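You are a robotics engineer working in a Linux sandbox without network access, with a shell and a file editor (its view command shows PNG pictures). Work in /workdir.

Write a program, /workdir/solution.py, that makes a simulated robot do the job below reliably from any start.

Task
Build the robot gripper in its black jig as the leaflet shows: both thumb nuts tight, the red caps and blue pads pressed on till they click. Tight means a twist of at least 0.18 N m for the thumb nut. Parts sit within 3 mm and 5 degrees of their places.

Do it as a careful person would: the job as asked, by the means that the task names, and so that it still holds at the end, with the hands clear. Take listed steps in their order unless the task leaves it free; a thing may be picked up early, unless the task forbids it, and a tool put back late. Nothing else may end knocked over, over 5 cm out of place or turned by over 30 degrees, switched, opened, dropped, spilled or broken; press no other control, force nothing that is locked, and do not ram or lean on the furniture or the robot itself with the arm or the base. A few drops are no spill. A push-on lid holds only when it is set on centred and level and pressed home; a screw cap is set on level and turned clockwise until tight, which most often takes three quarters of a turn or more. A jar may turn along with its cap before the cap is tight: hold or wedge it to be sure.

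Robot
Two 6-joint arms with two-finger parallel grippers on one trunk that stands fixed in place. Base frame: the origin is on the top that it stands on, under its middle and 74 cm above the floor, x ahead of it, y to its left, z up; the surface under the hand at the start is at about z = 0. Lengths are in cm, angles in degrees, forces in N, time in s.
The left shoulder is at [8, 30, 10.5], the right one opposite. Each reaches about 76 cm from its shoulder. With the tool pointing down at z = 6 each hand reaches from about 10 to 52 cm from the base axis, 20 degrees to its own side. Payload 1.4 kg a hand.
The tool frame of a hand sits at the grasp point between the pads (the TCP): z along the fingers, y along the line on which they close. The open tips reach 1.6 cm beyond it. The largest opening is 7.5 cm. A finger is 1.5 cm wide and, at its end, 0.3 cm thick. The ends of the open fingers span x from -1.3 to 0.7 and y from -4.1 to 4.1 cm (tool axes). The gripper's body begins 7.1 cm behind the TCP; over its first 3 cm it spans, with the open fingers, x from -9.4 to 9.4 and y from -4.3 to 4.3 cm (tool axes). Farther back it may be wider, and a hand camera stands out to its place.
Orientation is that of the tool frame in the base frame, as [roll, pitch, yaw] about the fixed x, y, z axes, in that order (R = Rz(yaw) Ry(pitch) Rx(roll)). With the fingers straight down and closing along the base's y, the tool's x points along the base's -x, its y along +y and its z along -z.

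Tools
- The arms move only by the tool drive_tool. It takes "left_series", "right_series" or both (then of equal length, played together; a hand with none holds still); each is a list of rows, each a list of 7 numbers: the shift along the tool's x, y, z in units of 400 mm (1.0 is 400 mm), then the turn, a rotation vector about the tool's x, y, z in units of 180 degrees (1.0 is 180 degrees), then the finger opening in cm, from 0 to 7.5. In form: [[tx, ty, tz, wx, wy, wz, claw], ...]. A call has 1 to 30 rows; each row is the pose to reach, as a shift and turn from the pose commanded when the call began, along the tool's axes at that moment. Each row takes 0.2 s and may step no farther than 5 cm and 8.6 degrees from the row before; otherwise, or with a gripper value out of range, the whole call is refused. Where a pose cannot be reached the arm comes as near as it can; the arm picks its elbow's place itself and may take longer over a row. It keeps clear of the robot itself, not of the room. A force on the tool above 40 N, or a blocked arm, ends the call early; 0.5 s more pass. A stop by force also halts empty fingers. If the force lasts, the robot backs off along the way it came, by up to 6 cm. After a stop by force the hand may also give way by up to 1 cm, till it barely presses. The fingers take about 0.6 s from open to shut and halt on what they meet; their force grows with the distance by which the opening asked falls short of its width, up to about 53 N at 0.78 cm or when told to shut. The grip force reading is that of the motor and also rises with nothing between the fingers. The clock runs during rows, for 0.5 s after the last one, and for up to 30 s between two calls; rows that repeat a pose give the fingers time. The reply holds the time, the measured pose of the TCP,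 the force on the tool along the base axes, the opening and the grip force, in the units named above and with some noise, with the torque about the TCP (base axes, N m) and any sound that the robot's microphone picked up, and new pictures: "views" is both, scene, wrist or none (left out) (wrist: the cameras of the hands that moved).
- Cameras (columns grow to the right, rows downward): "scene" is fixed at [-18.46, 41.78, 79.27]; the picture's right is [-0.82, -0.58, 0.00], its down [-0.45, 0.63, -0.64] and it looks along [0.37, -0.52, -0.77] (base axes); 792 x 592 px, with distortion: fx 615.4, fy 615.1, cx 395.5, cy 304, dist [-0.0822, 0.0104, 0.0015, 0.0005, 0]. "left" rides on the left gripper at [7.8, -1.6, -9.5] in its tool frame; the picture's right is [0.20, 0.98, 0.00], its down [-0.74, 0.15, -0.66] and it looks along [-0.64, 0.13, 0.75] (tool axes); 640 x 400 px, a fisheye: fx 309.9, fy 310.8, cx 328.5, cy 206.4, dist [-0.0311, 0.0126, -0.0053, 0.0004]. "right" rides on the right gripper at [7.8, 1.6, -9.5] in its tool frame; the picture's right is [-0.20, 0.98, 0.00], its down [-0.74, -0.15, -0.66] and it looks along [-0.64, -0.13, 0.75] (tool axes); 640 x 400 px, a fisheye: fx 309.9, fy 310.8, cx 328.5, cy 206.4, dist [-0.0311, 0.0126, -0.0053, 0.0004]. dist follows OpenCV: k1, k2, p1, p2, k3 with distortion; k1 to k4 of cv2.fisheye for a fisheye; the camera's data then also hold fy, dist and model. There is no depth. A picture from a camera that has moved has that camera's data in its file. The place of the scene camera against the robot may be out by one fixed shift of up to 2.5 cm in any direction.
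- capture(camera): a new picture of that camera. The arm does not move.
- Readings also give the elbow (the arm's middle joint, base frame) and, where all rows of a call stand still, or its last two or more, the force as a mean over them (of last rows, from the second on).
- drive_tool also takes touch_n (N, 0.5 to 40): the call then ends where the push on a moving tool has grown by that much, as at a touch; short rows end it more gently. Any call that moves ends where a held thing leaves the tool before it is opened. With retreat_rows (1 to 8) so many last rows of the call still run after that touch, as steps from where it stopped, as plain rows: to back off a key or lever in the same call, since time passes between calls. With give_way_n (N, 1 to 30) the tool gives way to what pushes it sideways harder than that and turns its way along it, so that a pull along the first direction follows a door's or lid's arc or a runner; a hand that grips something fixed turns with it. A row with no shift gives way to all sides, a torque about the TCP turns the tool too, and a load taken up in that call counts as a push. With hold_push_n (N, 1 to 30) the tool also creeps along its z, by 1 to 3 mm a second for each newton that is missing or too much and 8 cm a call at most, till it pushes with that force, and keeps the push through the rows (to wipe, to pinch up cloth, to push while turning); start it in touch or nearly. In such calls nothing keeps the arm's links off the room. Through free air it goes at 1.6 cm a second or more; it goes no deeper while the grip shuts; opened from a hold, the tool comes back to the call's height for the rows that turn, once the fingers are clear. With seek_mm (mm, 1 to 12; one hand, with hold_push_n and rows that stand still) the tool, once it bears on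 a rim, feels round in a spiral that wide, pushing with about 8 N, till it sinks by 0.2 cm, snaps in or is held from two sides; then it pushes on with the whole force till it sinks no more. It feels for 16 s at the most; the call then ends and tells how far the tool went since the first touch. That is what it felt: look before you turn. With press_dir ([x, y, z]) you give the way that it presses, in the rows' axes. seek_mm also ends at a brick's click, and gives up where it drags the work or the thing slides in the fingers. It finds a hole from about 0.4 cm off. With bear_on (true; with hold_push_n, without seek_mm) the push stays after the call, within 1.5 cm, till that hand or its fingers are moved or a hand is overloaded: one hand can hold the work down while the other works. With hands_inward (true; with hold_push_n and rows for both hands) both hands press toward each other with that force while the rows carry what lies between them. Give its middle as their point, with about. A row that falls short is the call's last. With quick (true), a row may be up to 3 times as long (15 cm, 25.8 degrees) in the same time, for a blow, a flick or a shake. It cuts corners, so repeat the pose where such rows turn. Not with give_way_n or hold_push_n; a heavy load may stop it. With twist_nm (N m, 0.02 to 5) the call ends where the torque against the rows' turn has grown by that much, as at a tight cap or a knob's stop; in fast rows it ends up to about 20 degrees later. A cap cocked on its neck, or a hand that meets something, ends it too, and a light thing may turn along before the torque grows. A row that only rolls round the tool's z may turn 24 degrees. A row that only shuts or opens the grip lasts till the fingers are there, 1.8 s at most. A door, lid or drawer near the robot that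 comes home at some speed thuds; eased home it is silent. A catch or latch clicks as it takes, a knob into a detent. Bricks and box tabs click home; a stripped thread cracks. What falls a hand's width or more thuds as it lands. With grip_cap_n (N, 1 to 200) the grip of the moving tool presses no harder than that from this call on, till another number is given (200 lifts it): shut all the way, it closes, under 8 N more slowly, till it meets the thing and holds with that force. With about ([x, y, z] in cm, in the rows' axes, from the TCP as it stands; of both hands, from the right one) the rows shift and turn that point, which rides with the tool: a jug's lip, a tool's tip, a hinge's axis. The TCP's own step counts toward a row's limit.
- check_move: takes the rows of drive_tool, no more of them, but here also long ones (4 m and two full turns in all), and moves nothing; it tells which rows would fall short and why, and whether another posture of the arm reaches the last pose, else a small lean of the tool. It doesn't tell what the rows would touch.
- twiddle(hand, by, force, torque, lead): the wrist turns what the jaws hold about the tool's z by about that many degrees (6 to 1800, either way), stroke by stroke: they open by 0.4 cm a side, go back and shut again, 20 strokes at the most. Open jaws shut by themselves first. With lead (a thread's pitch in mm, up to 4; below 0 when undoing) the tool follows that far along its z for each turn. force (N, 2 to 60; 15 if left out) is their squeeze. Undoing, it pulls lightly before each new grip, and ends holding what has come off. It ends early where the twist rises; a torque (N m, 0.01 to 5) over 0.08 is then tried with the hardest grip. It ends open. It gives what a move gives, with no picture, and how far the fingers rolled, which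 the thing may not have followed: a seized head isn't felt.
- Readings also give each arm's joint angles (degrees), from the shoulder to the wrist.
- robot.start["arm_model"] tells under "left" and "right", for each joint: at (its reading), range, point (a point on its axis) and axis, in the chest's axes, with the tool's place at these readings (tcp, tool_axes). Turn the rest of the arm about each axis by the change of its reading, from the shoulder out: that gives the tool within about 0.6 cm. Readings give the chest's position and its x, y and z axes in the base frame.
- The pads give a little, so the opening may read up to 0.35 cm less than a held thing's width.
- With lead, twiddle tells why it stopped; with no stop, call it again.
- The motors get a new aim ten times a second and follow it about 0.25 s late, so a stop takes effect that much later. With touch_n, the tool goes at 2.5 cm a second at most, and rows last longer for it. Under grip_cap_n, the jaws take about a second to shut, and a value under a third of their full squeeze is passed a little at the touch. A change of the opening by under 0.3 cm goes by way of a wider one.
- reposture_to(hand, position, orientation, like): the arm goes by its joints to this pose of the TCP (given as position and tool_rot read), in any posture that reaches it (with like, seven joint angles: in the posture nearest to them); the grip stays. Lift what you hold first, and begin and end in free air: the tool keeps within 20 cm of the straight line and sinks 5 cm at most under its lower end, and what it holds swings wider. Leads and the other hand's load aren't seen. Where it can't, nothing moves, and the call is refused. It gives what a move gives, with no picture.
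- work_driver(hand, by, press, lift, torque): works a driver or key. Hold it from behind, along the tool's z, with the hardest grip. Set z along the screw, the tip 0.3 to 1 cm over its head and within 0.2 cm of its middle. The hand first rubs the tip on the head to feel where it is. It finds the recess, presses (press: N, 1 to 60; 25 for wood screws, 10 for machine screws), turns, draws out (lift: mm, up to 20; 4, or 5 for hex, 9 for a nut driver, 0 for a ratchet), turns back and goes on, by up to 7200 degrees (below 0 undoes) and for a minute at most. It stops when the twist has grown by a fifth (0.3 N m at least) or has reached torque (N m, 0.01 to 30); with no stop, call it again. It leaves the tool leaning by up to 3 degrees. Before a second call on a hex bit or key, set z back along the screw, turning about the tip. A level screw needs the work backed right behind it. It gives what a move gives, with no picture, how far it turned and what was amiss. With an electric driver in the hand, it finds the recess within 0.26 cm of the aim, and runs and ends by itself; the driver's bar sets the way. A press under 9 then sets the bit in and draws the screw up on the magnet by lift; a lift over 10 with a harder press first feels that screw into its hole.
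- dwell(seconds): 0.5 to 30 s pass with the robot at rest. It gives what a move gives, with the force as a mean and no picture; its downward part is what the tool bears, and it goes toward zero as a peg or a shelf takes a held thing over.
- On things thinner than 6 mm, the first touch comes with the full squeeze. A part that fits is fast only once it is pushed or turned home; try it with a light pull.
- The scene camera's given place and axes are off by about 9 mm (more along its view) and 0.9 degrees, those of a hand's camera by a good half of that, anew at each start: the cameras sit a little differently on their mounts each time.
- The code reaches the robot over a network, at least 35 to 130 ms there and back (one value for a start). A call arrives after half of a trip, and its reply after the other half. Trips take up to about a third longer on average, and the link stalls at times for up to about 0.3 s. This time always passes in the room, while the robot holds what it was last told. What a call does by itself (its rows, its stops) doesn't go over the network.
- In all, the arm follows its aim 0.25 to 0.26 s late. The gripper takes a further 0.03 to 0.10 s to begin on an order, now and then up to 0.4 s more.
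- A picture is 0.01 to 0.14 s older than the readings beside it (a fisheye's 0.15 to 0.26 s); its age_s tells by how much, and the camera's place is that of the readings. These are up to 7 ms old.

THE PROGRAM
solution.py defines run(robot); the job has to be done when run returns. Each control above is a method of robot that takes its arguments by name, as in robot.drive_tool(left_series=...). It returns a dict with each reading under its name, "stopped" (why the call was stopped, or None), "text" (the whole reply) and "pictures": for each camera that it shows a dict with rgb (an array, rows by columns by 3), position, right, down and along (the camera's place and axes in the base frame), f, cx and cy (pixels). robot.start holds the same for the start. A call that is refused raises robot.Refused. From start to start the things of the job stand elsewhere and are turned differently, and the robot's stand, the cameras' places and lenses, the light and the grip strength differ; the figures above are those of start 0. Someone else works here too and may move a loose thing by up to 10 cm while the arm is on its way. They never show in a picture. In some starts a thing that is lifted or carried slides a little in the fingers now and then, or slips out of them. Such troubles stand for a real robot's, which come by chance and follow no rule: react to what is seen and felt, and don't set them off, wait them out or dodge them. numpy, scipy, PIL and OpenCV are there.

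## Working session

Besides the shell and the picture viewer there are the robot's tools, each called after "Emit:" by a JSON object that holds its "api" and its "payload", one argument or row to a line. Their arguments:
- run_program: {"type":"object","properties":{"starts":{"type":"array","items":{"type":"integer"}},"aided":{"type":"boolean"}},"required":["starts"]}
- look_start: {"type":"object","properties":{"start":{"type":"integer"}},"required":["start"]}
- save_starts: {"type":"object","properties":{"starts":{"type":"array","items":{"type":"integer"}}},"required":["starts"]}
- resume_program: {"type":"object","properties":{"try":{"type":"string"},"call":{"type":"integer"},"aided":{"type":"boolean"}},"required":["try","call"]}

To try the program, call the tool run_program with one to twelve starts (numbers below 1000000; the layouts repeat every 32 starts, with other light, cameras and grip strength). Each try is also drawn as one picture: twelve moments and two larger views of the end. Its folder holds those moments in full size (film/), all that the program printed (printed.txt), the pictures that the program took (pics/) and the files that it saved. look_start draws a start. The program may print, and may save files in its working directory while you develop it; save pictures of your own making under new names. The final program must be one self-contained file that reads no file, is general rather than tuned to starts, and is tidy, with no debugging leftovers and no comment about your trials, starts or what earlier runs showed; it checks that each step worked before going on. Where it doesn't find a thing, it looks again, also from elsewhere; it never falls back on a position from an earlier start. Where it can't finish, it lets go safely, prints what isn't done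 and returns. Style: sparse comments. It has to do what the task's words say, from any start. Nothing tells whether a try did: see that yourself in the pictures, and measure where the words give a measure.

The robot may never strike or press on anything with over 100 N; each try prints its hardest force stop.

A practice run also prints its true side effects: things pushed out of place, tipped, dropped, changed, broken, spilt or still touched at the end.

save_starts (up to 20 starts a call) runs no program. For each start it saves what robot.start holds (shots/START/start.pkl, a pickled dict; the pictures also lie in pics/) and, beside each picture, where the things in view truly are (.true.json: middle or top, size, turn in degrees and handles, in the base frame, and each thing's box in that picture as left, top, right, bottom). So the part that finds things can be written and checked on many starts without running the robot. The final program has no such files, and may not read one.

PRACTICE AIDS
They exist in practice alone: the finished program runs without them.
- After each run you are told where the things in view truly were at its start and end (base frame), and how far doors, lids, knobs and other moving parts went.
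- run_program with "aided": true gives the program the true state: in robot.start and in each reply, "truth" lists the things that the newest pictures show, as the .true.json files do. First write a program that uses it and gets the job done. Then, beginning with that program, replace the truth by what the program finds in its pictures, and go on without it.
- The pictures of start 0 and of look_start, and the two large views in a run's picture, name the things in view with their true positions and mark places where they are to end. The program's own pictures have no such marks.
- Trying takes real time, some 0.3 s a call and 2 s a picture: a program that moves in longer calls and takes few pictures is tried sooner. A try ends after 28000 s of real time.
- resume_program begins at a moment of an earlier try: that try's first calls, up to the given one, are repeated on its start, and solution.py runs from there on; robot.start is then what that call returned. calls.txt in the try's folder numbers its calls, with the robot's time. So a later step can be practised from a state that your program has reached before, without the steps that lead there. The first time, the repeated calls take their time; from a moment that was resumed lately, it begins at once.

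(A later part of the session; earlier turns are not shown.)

```bash
cd /workdir; ls runs/004_start0 runs/004_start0/pics runs/004_start0/film; head -c 5000 runs/004_start0/printed.txt; head -20 runs/004_start0/calls.txt | cut -c1-300
```

```text
runs/004_start0:
c0.pkl
c1.pkl
c10.pkl
c11.pkl
c12.pkl
c13.pkl
c14.pkl
c15.pkl
c16.pkl
c2.pkl
c3.pkl
c4.pkl
c5.pkl
c6.pkl
c7.pkl
c8.pkl
c9.pkl
calls.txt
film
film.png
pics
printed.txt
solution.py

runs/004_start0/film:
00_0s.png
01_5s.png
02_11s.png
03_17s.png
04_22s.png
05_28s.png
06_39s.png
07_45s.png
08_51s.png
09_56s.png
10_56s.png
11_56s.png

runs/004_start0/pics:
000_left.json
000_left.png
000_right.json
000_right.png
000_scene.json
000_scene.png
006_right.json
006_right.png
011_right.json
011_right.png
016_right.json
016_right.png
020_right.json
020_right.png
025_right.json
025_right.png
029_right.json
029_right.png
034_right.json
034_right.png
038_right.json
038_right.png
043_right.json
043_right.png
047_right.json
047_right.png
052_right.json
052_right.png
057_left.json
057_left.png
061_left.json
061_left.png
066_left.json
066_left.png
071_left.json
071_left.png
075_left.json
075_left.png
078_scene.json
078_scene.png
dict_keys(['stopped', 'text', 'time', 'left_position', 'left_tool_rot', 'left_contact_force', 'left_torque', 'left_grip_width', 'left_finger_force', 'left_joint angles', 'left_elbow', 'right_position', 'right_tool_rot', 'right_contact_force', 'right_torque', 'right_grip_width', 'right_finger_force', 'right_joint angles', 'right_elbow', 'chest position', 'chest axes', 'truth', 'pictures', 'arm_model'])
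[{"name": "gripper palm", "centre": [9.4, 13.1, 2.1], "size": [11.6, 5.8, 4.1], "yaw": 44.0, "tilt": 0, "foot_top_z": [0.0, 4.1]}, {"name": "left gripper finger", "centre": [26.4, 23.7, 1.7], "size": [4.9, 9.7, 3.3], "yaw": 3.0, "tilt": 0, "foot_top_z": [0.0, 3.3]}, {"name": "right gripper finger", "centre": [39.2, 14.1, 1.7], "size": [4.9, 9.7, 3.3], "yaw": 82.0, "tilt": 0, "foot_top_z": [0.0, 3.3]}, {"name": "pivot pin", "centre": [32.9, -21.0, 2.1], "size": [0.8, 0.8, 3.3], "yaw": -89.0, "tilt": 0, "foot_top_z": [0.4, 3.7]}, {"name": "finger link", "centre": [41.7, -19.3, 0.5], "size": [1.6, 7.8, 1.0], "yaw": -41.0, "tilt": 0, "foot_top_z": [0.0, 1.0]}, {"name": "pivot pin", "centre": [32.9, -24.6, 2.1], "size": [0.8, 0.8, 3.3], "yaw": -89.0, "tilt": 0, "foot_top_z": [0.4, 3.7]}, {"name": "finger link", "centre": [48.0, -30.5, 0.5], "size": [1.6, 7.8, 1.0], "yaw": 68.0, "tilt": 0, "foot_top_z": [0.0, 1.0]}, {"name": "pivot pin", "centre": [33.0, -28.2, 2.1], "size": [0.8, 0.8, 3.3], "yaw": -89.0, "tilt": 0, "foot_top_z": [0.4, 3.7]}, {"name": "finger link", "centre": [12.6, -20.8, 0.5], "size": [1.6, 7.8, 1.0], "yaw": -104.0, "tilt": 0, "foot_top_z": [0.0, 1.0]}, {"name": "pivot pin", "centre": [33.0, -31.8, 2.1], "size": [0.8, 0.8, 3.3], "yaw": -89.0, "tilt": 0, "foot_top_z": [0.4, 3.7]}, {"name": "finger link", "centre": [20.8, -35.2, 0.5], "size": [1.6, 7.8, 1.0], "yaw": -111.0, "tilt": 0, "foot_top_z": [0.0, 1.0]}, {"name": "palm cover", "centre": [26.6, 5.0, 0.4], "size": [11.6, 5.0, 0.8], "yaw": 176.0, "tilt": 0, "foot_top_z": [0.0, 0.8]}, {"name": "finger pad", "centre": [24.0, -51.0, 1.0], "size": [1.5, 3.0, 2.0], "yaw": -54.0, "tilt": 0, "foot_top_z": [0.0, 2.0]}, {"name": "pin cap", "centre": [25.7, -43.9, 0.7], "size": [1.5, 1.5, 1.4], "yaw": -43.0, "tilt":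 0, "foot_top_z": [0.0, 1.4]}, {"name": "pin cap", "centre": [29.8, -38.9, 0.7], "size": [1.5, 1.5, 1.4], "yaw": 17.0, "tilt": 0, "foot_top_z": [0.0, 1.4]}, {"name": "thumb nut", "centre": [29.9, 14.8, 0.8], "size": [2.6, 2.6, 1.5], "yaw": 170.0, "tilt": 0, "foot_top_z": [0.0, 1.5]}]
time: 1.3
left_position: [39.74, 29.56, 11.2]
left_tool_rot: [-179.5, -1.1, -180.0]
left_contact_force: [-0.1, 0.9, 0.0]
left_torque: [0.02, 0.01, 0.02]
left_grip_width: 7.49
left_finger_force: 0.1
left_joint angles: [0.5, 25.6, 0.0, 76.3, 79.2, 89.5, 0.4]
left_elbow: [19.39, 29.9, 34.3]
right_position: [37.95, -27.83, 15.57]
right_tool_rot: [179.7, -0.8, -180.0]
right_contact_force: [6.5, 0.4, 2.8]
right_torque: [-0.01, 0.03, 0.02]
right_grip_width: 7.49
right_finger_force: 0.1
right_joint angles: [3.2, 22.1, 0.0, 71.2, 87.5, 89.6, 3.2]
right_elbow: [17.89, -29.29, 34.99]
right hand out of reach, approached as far as the arm can: row 3 (row 3: joint 4 at its end (1 is at the shoulder); short by 2.6 cm and 0.0 degrees)
right joints allow a turn about the tool's z of: [120.0, -120.0]
chest position: [-0.01, -0.0, 10.5]
chest axes: [[1.0, 0.0, 0.0], [0.0, 1.0, 0.0], [0.0, 0.0, 1.0]]
time: 2.0
left_position: [39.74, 29.56, 11.2]
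left_tool_rot: [-179.5, -1.1, -180.0]
left_contact_force: [0.7, 0.2, -0.2]
left_torque: [0.0, 0.0, 0.02]
left_grip_width: 7.49
left_finger_force: 0.0
left_joint angles: [0.5, 25.6, 0.0, 76.3, 79.2, 89.5, 0.4]
left_elbow: [19.39, 29.9, 34.3]
right_position: [37.76, -27.76, 15.69]
right_tool_rot: [179.6, -0.9, -180.0]
right_contact_force: [0.3, 0.0, -0.2]
right_torque: [0.01, 0.0, 0.07]
right_grip_width: 7.49
right_finger_force: 0.1
right_joint angles: [3.3, 21.8, 0.0, 71.4, 87.7, 89.6, 3.4]
right_elbow: [17.81, -29.3, 35.01]
right hand out of reach, approached as far as the arm can: row 1 (row 1: joint 4 at its end (1 is at the shoulder); short by 2.2 cm and 0.0 degrees)
right joints allow a turn about the tool's z of: [120.0, -120.0]
chest position: [-0.01, -0.0, 10.5]
chest axes: [[1.0, 0.0, 0.0], [0.0, 1.0, 0.0], [0.0, 0.0, 1.0]]
time: 3.0
left_position: [39.74, 29.6, 11.2]
left_tool_rot: [-179.5, -1.1, -180.0]
left_contact_force: [0.2, 0.2, 0.2]
left_torque: [-0.01, -0.03, -0.05]
left_grip_width: 7.49
left_finger_force: 0.1
left_joint angles: [0.4, 25.6, 0.0, 76.3, 79.2, 89.5, 0.4]
left_elbow: [19.39, 29.9, 34.3]
right_position: [37.7, -24.67, 16.9]
right_tool_rot: [179.6, 1.7, -179.8]
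right_contact_force: [5.8, -0.5, 2.2]
right_torque: [0.06, 0.06, 0.05]
right_grip_width: 7.49
right_finger_force: 0.0
right_joint angles: [8.3, 20.4, 0.0, 70.1, 87.7, 89.8, 8.1]
right_elbow: [17.11, -28.39, 35.29]
right hand out of reach, approached as far as the arm can: row 2 (row 2: joint 4 at its end (1 is at the shoulder); short by 1.8 cm and 1.0 degrees1 1.3 s drive_tool
2 2.0 s drive_tool
3 3.0 s drive_tool
4 4.0 s drive_tool
5 5.0 s dwell
6 5.0 s capture
7 6.5 s drive_tool
8 7.3 s drive_tool
9 8.3 s dwell
10 8.3 s capture
11 9.1 s drive_tool
12 9.9 s drive_tool
13 10.9 s dwell
14 11.0 s capture
15 11.7 s drive_tool
16 12.5 s drive_tool
17 13.5 s dwell
18 13.6 s capture
19 14.7 s drive_tool
20 15.5 s drive_tool
```

View /workdir/runs/004_start0/film.png

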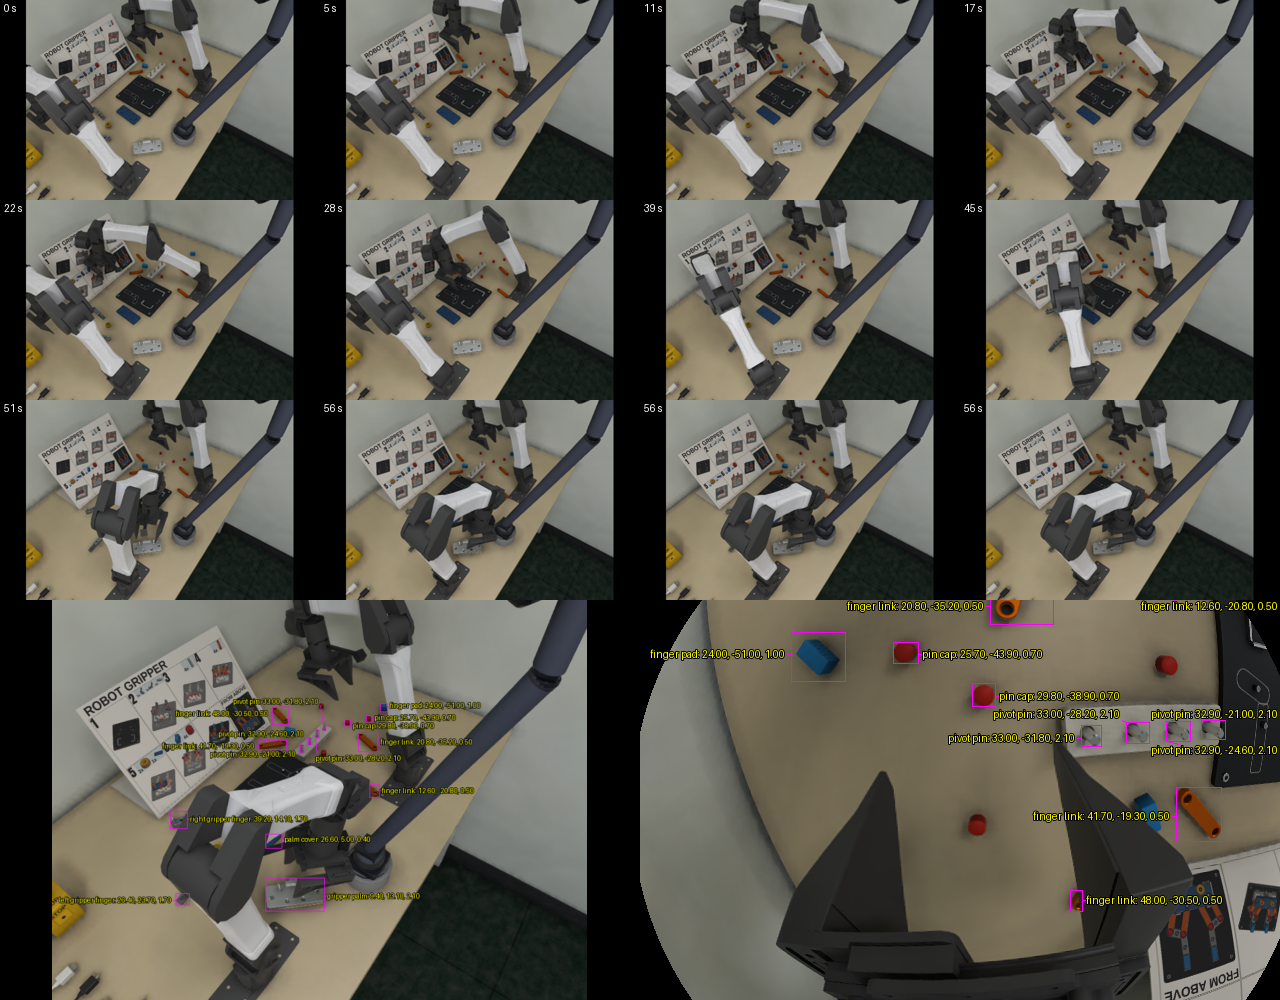

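```bash
cd /workdir; cat > mm.py <<'E'
import sys,cv2,numpy as np
# usage: mm.py out cols scale rot180 files...
out,cols,sc,rot=sys.argv[1],int(sys.argv[2]),float(sys.argv[3]),int(sys.argv[4])
ims=[]
for f in sys.argv[5:]:
    im=cv2.imread(f)
    if rot: im=im[::-1,::-1].copy()
    im=cv2.resize(im,None,fx=sc,fy=sc,interpolation=cv2.INTER_CUBIC if sc>1 else cv2.INTER_AREA)
    cv2.putText(im,f.split('/')[-1][:-4],(5,18),0,0.6,(0,255,255),2)
    ims.append(im)
H=max(i.shape[0] for i in ims);W=max(i.shape[1] for i in ims)
ims=[cv2.copyMakeBorder(i,0,H-i.shape[0],0,W-i.shape[1],0) for i in ims]
while len(ims)%cols: ims.append(np.zeros_like(ims[0]))
cv2.imwrite(out,np.vstack([np.hstack(ims[i:i+cols]) for i in range(0,len(ims),cols)]))
E
cd runs/004_start0/pics; python3 /workdir/mm.py /workdir/v/a.png 2 1.5 1 011_right.png 020_right.png 025_right.png 034_right.png;  python3 /workdir/mm.py /workdir/v/b.png 2 1.5 1 038_right.png 043_right.png 047_right.png 057_left.png 061_left.png 075_left.png
```

```text
(no output)
```

View /workdir/v/a.png

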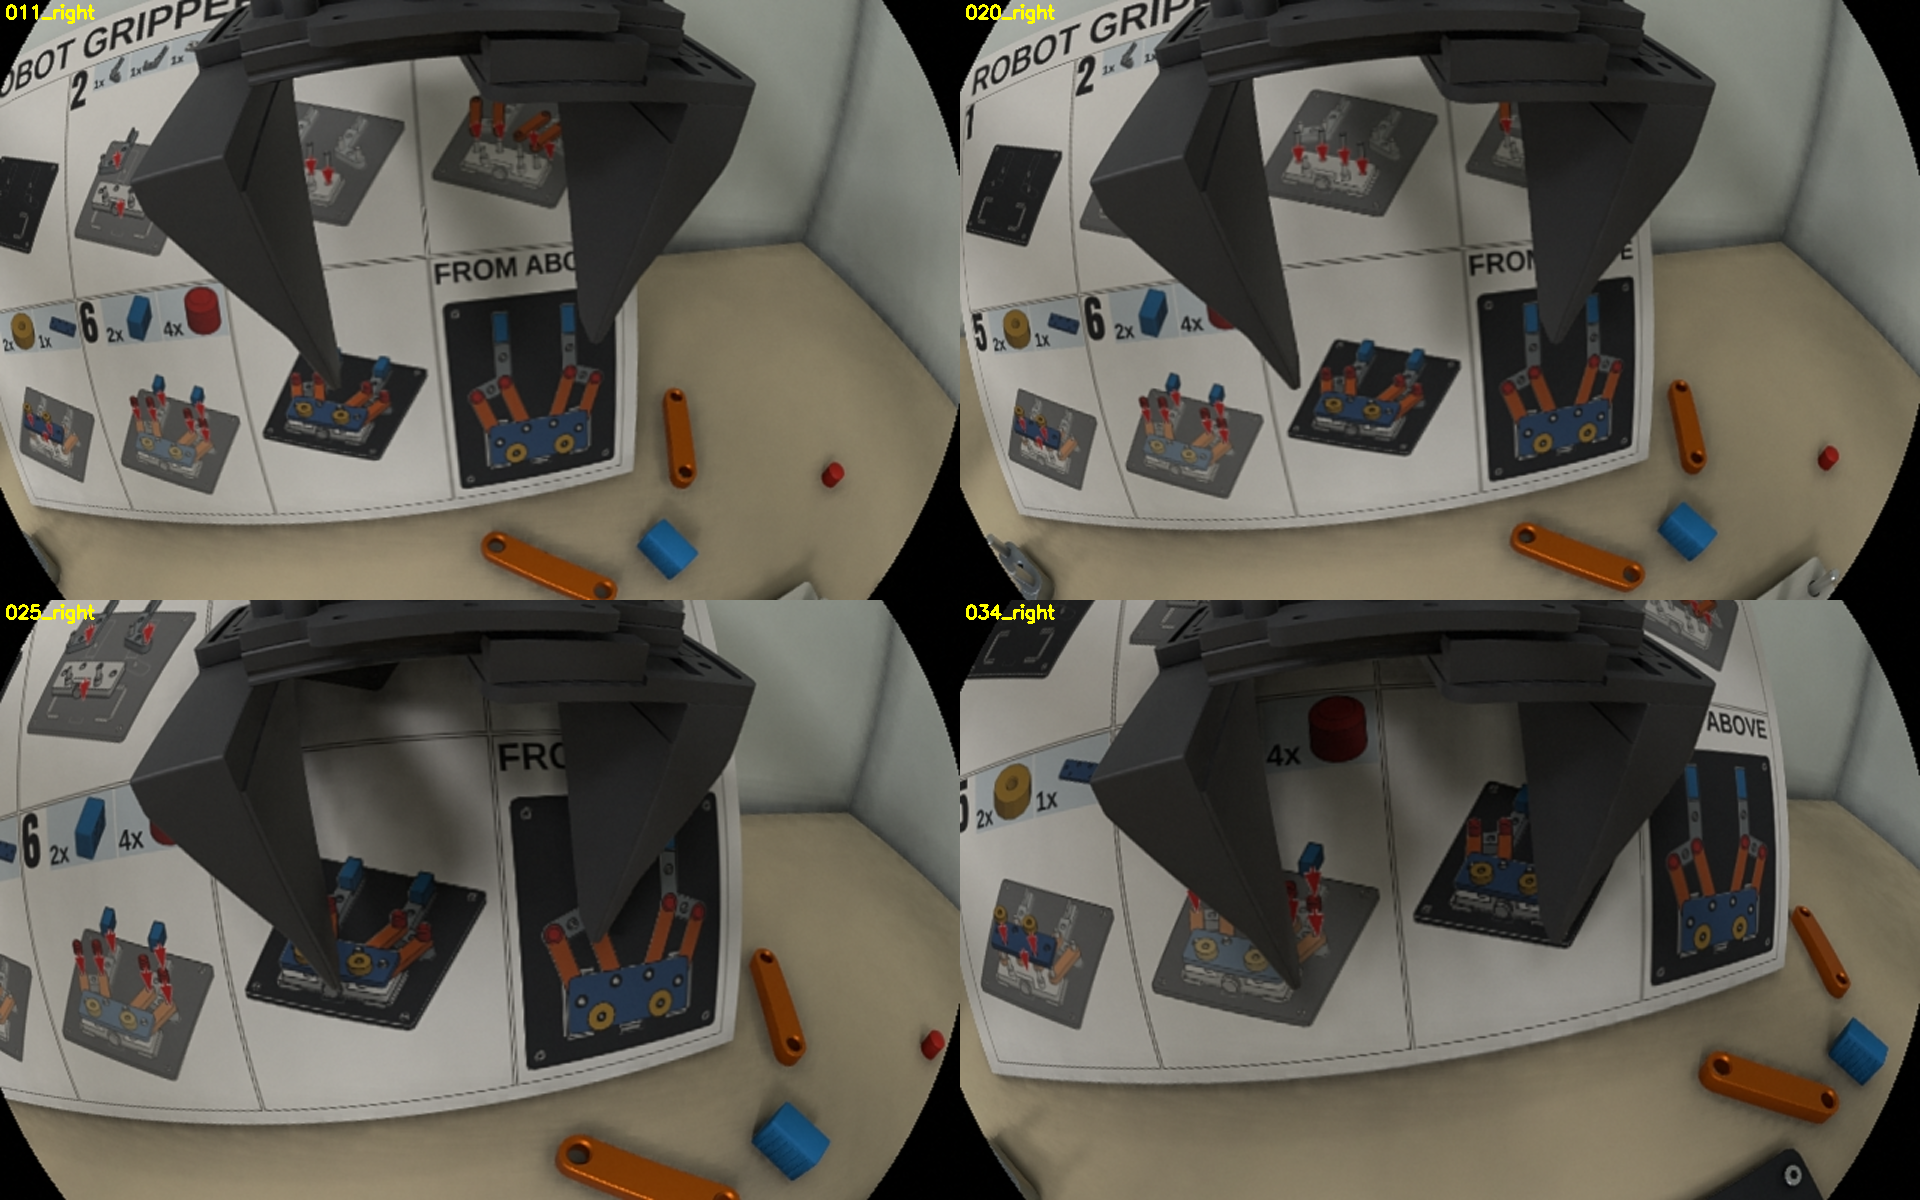

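View /workdir/v/b.png

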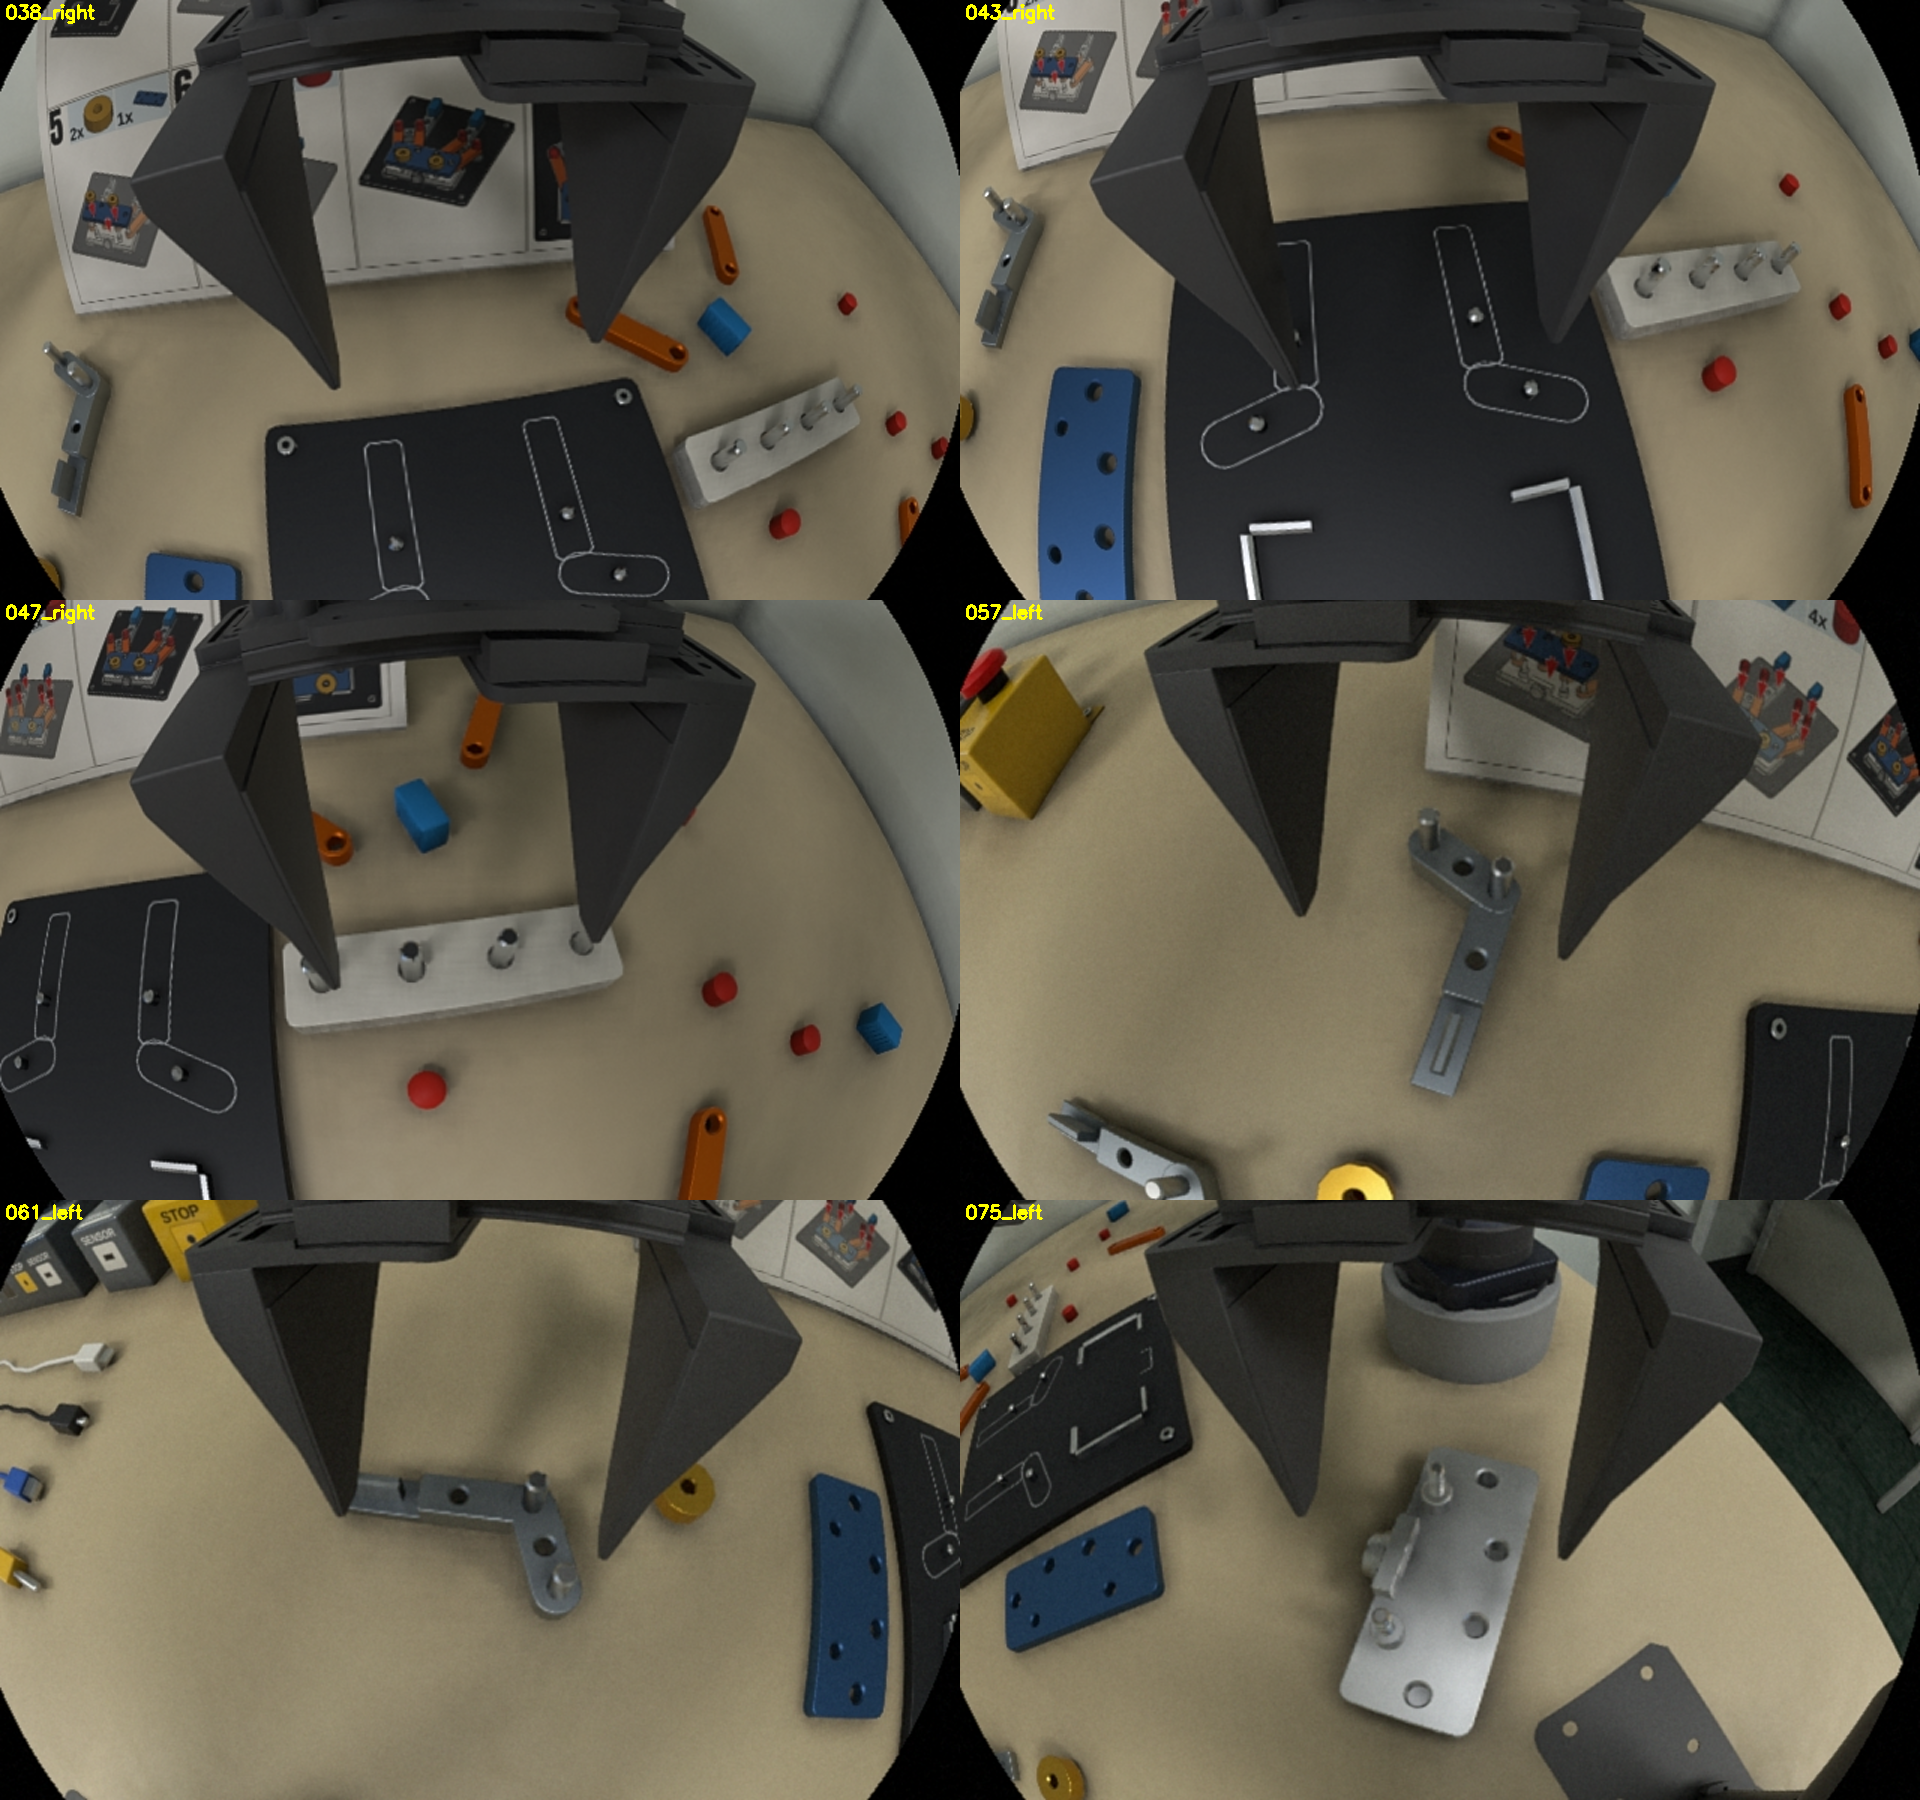

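```bash
cd /workdir
python3 -c "
import pickle,cv2,numpy as np
ims=[]
for s in range(12):
    d=pickle.load(open(f'shots/{s}/start.pkl','rb'))
    im=d['pictures']['right']['rgb'][:,:,::-1].copy()
    for x,y in [(243,172),(416,141)]: cv2.drawMarker(im,(x,y),(0,255,0),0,12,1)
    ims.append(im)
    from scipy.spatial.transform import Rotation as Rot
    R=Rot.from_euler('xyz',d['right_tool_rot'],degrees=True).as_matrix();p=d['pictures']['right']
    print(s,(R.T@(p['position']-d['right_position'])).round(2),(R.T@p['along']).round(4),(R.T@p['right']).round(4),p['cx'],p['cy'],p['fy'],p['dist'])
cv2.imwrite('v/a.png',np.vstack([np.hstack(ims[i*3:i*3+3]) for i in range(4)]))
"
```

```text
0 [ 7.82  1.47 -9.39] [-0.6441 -0.1331  0.7533] [-2.022e-01  9.793e-01  2.000e-04] 328.5 206.4 310.8 [-0.0311  0.0126 -0.0053  0.0004]
1 [ 7.65  1.63 -9.38] [-0.643  -0.1337  0.7541] [-0.2018  0.9794  0.0016] 328.5 206.4 310.8 [-0.0311  0.0126 -0.0053  0.0004]
2 [ 7.73  1.7  -9.42] [-0.6437 -0.1324  0.7537] [-2.016e-01  9.795e-01 -1.000e-04] 328.5 206.4 310.8 [-0.0311  0.0126 -0.0053  0.0004]
3 [ 7.87  1.74 -9.38] [-0.6432 -0.1346  0.7537] [-2.052e-01  9.787e-01 -3.000e-04] 328.5 206.4 310.8 [-0.0311  0.0126 -0.0053  0.0004]
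4 [ 7.93  1.63 -9.35] [-0.6432 -0.1319  0.7543] [-0.2024  0.9793 -0.0014] 328.5 206.4 310.8 [-0.0311  0.0126 -0.0053  0.0004]
5 [ 7.95  1.65 -9.41] [-0.6422 -0.1332  0.7548] [-2.029e-01  9.791e-01  1.000e-04] 328.5 206.4 310.8 [-0.0311  0.0126 -0.0053  0.0004]
6 [ 7.68  1.59 -9.4 ] [-0.6436 -0.1344  0.7535] [-2.043e-01  9.789e-01  2.000e-04] 328.5 206.4 310.8 [-0.0311  0.0126 -0.0053  0.0004]
7 [ 7.84  1.46 -9.39] [-0.6431 -0.1325  0.7543] [-2.014e-01  9.794e-01  4.000e-04] 328.5 206.4 310.8 [-0.0311  0.0126 -0.0053  0.0004]
8 [ 7.66  1.53 -9.39] [-0.6423 -0.1337  0.7547] [-2.041e-01  9.789e-01 -3.000e-04] 328.5 206.4 310.8 [-0.0311  0.0126 -0.0053  0.0004]
9 [ 7.82  1.45 -9.36] [-0.6431 -0.1348  0.7539] [-0.2032  0.9792  0.0018] 328.5 206.4 310.8 [-0.0311  0.0126 -0.0053  0.0004]
10 [ 7.65  1.69 -9.27] [-0.6427 -0.133   0.7546] [-2.022e-01  9.794e-01  2.000e-04] 328.5 206.4 310.8 [-0.0311  0.0126 -0.0053  0.0004]
11 [ 7.72  1.68 -9.4 ] [-0.6446 -0.1331  0.7529] [-2.022e-01  9.793e-01  1.000e-04] 328.5 206.4 310.8 [-0.0311  0.0126 -0.0053  0.0004]
```

View /workdir/v/a.png

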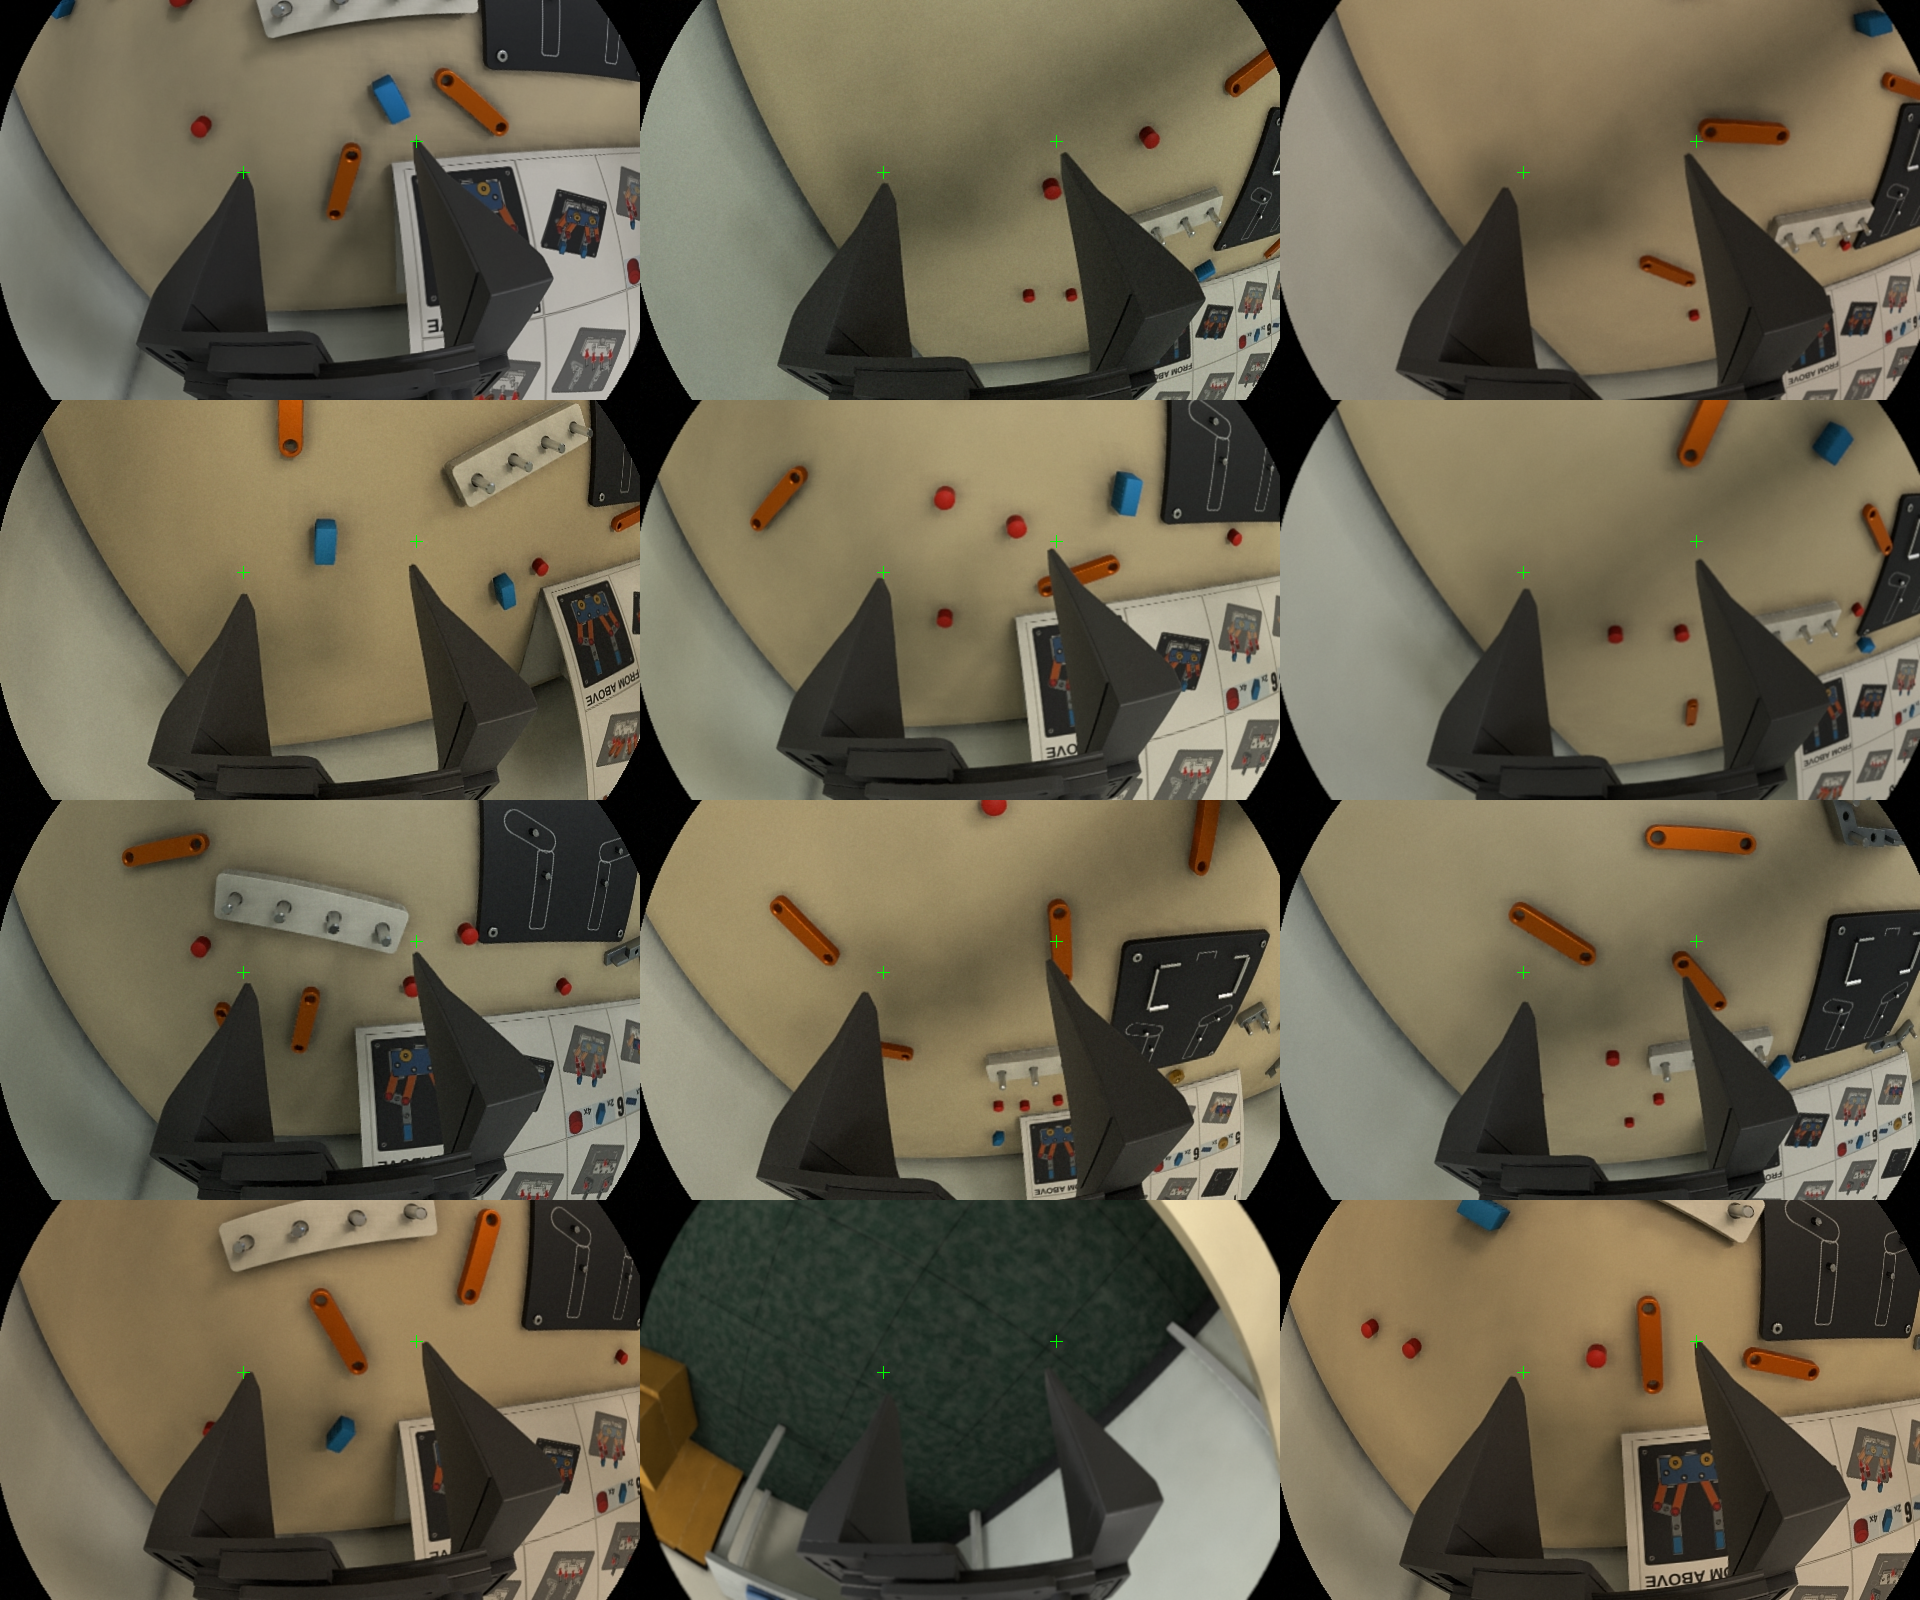

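```bash
cd /workdir; cat > t1.py <<'E'
import pickle,numpy as np
from scipy.spatial.transform import Rotation as Rot
np.set_printoptions(precision=2,suppress=True,linewidth=200)
st=pickle.load(open('shots/0/start.pkl','rb'))
def fk(m,q):
    T=np.eye(4)
    for i in range(7):
        if i==2: continue
        a=np.array(m['axis'][i]);a/=np.linalg.norm(a);p=np.array(m['point'][i])+[0,0,10.5]
        R=Rot.from_rotvec(a*np.radians(q[i]-m['at'][i])).as_matrix()
        A=np.eye(4);A[:3,:3]=R;A[:3,3]=p-R@p;T=T@A
    M=np.eye(4);M[:3,:3]=np.array(m['tool_axes']).T;M[:3,3]=np.array(m['tcp'])+[0,0,10.5]
    return T@M
for k in range(16):
    r=pickle.load(open(f'runs/004_start0/c{k}.pkl','rb'))
    h=list(r['pictures'])[0]
    if k==0: print(r.keys(),r['text'])
    T=fk(st['arm_model'][h],r[h+'_joint angles'])
    R=Rot.from_euler('xyz',r[h+'_tool_rot'],degrees=True)
    p=r['pictures'][h];Rm=R.as_matrix()
    print(h,np.array(r[h+'_position']),T[:3,3]-r[h+'_position'],(R.inv()*Rot.from_matrix(T[:3,:3])).as_rotvec(degrees=True),Rm.T@(p['position']-r[h+'_position']),r[h+'_joint angles'])
for h in ['left','right']:
    m=st['arm_model'][h]
    q0=[0,0,0,0,0,90,0]
    # zero-config axes
    T=np.eye(4)
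    for i in range(7):
        if i==2: continue
        a=np.array(m['axis'][i]);a/=np.linalg.norm(a);p=np.array(m['point'][i])+[0,0,10.5]
        print(i,T[:3,:3]@a,T[:3,:3]@p+T[:3,3])
        R=Rot.from_rotvec(a*np.radians([0,0,0,90,90,90,0][i]-m['at'][i])).as_matrix()
        A=np.eye(4);A[:3,:3]=R;A[:3,3]=p-R@p;T=T@A
    print(fk(m,[0,0,0,90,90,90,0]))
E
python3 t1.py
```

```text
dict_keys(['stopped', 'text', 'taken', 'truth', 'pictures']) takenTraceback (most recent call last):
  File "/workdir/t1.py", line 18, in <module>
    T=fk(st['arm_model'][h],r[h+'_joint angles'])
                            ~^^^^^^^^^^^^^^^^^^^
KeyError: 'right_joint angles'
```

```bash
cd /workdir; df -h /workdir; cat > solution.py <<'E'
import numpy as np, json, pickle, time, os
from scipy.spatial.transform import Rotation as Rot
def rpy(a): return Rot.from_euler('xyz',a,degrees=True)
def tool(yaw,pitch=0,roll=0):
    return Rot.from_euler('z',yaw,degrees=True)*Rot.from_euler('y',-pitch,degrees=True)*Rot.from_euler('x',roll,degrees=True)*rpy([180,0,180])
def run(robot):
    st=robot.start
    log=[]
    last=[st]; cmd={}
    print('cpus',os.cpu_count())
    def rec(tag,h,r):
        last[0]=r
        log.append((tag,h,cmd[h],{k:v for k,v in r.items() if k!='truth'}))
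    def rep(h,p,R):
        r=robot.reposture_to(hand=h,position=list(p),orientation=list(R.as_euler('xyz',degrees=True)))
        cmd[h]=(np.array(p,float),R); rec('rep',h,r)
    def go(h,p,R,g=7.5,pic=False,tag='go',hold=0):
        p0,R0=cmd[h]
        d=R0.inv().apply(np.array(p)-p0); w=(R0.inv()*R).as_rotvec(degrees=True)
        n=int(max(np.linalg.norm(d)/3,np.linalg.norm(w)/6))+1
        rows=[[*(d*k/n/40),*(w*k/n/180),g] for k in range(1,n+1)]
        rows+=[rows[-1]]*(2 if pic else hold)
        r=robot.drive_tool(**{h+'_series':rows},views='wrist' if pic else 'none')
        cmd[h]=(np.array(p,float),R)
        if 'out of reach' in r['text'] or r['stopped']: print(tag,h,p,r['stopped'],[l for l in r['text'].split('\n') if 'reach' in l])
        rec(tag,h,r)
    t0=time.time()
    rep('left',[30,35,11],tool(0))
    h='right'
    rep(h,[32,-20,11],tool(0))
    J=np.array([30,-10.,0])
    for yaw,pitch,roll,dx,dy,z in [(0,-15,0,0,0,12),(0,-30,0,0,0,14),(0,-30,0,-4,0,7),(0,-30,0,4,0,7),(0,0,0,-4,0,5),(0,0,0,2,4,5),(0,0,0,2,-4,5),(40,-15,0,0,0,10),(40,-15,15,0,0,7),(80,-15,0,0,0,10),(80,0,0,-3,0,5),(120,-15,0,0,0,10),(140,0,0,-3,0,5),(80,-25,0,0,0,8),(0,-15,0,0,0,12),(-40,-15,0,0,0,10),(-70,0,0,0,0,7),(-40,-15,-15,0,0,8),(0,-15,0,0,0,10)]:
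        go(h,J+[dx,dy,z],tool(yaw,pitch,roll),pic=True,tag='view')
    print(time.time()-t0)
    for ax in range(3):
        p=J+[0,0,6]
        go(h,p,tool(20,0),pic=True,tag='step')
        for s in [1,2,3,4,5,6,5,4,3,2,1,0,-1,-2,-3]:
            q=p.copy();q[ax]+=0.1*s
            go(h,q,tool(20,0),pic=(s%3==0),tag='step',hold=0)
    for g in [6,5,4,3,2,1.5,1,0.5,0]:
        go(h,[25,-45,11],tool(-30,0),g=g,hold=3);go(h,[25,-45,11],tool(-30,0),g=g,pic=True,tag='grip')
    h='left'
    go(h,[30,10,10],tool(-30,-5))
    for yaw,pitch,roll,dx,dy,z in [(-60,-10,0,0,3,9),(-60,0,0,-3,2,6),(-20,0,0,-3,3,6),(0,-10,0,-3,3,8),(-100,-10,0,0,2,8),(-140,-10,0,0,2,8),(-60,-10,0,0,3,9)]:
        go(h,J+[dx,dy,z],tool(yaw,pitch,roll),pic=True,tag='view')
    go(h,[30,30,10],tool(-20,0))
    for g in [7.5,5,3,1.5,0]:
        go(h,[20,45,11],tool(30,0),g=g,hold=3);go(h,[20,45,11],tool(30,0),g=g,pic=True,tag='grip')
    print(time.time()-t0)
    pickle.dump((st,log),open('log.pkl','wb'))
E
```

```text
Filesystem      Size  Used Avail Use% Mounted on
/dev/vda        252G  1.6G   80G   2% /
```

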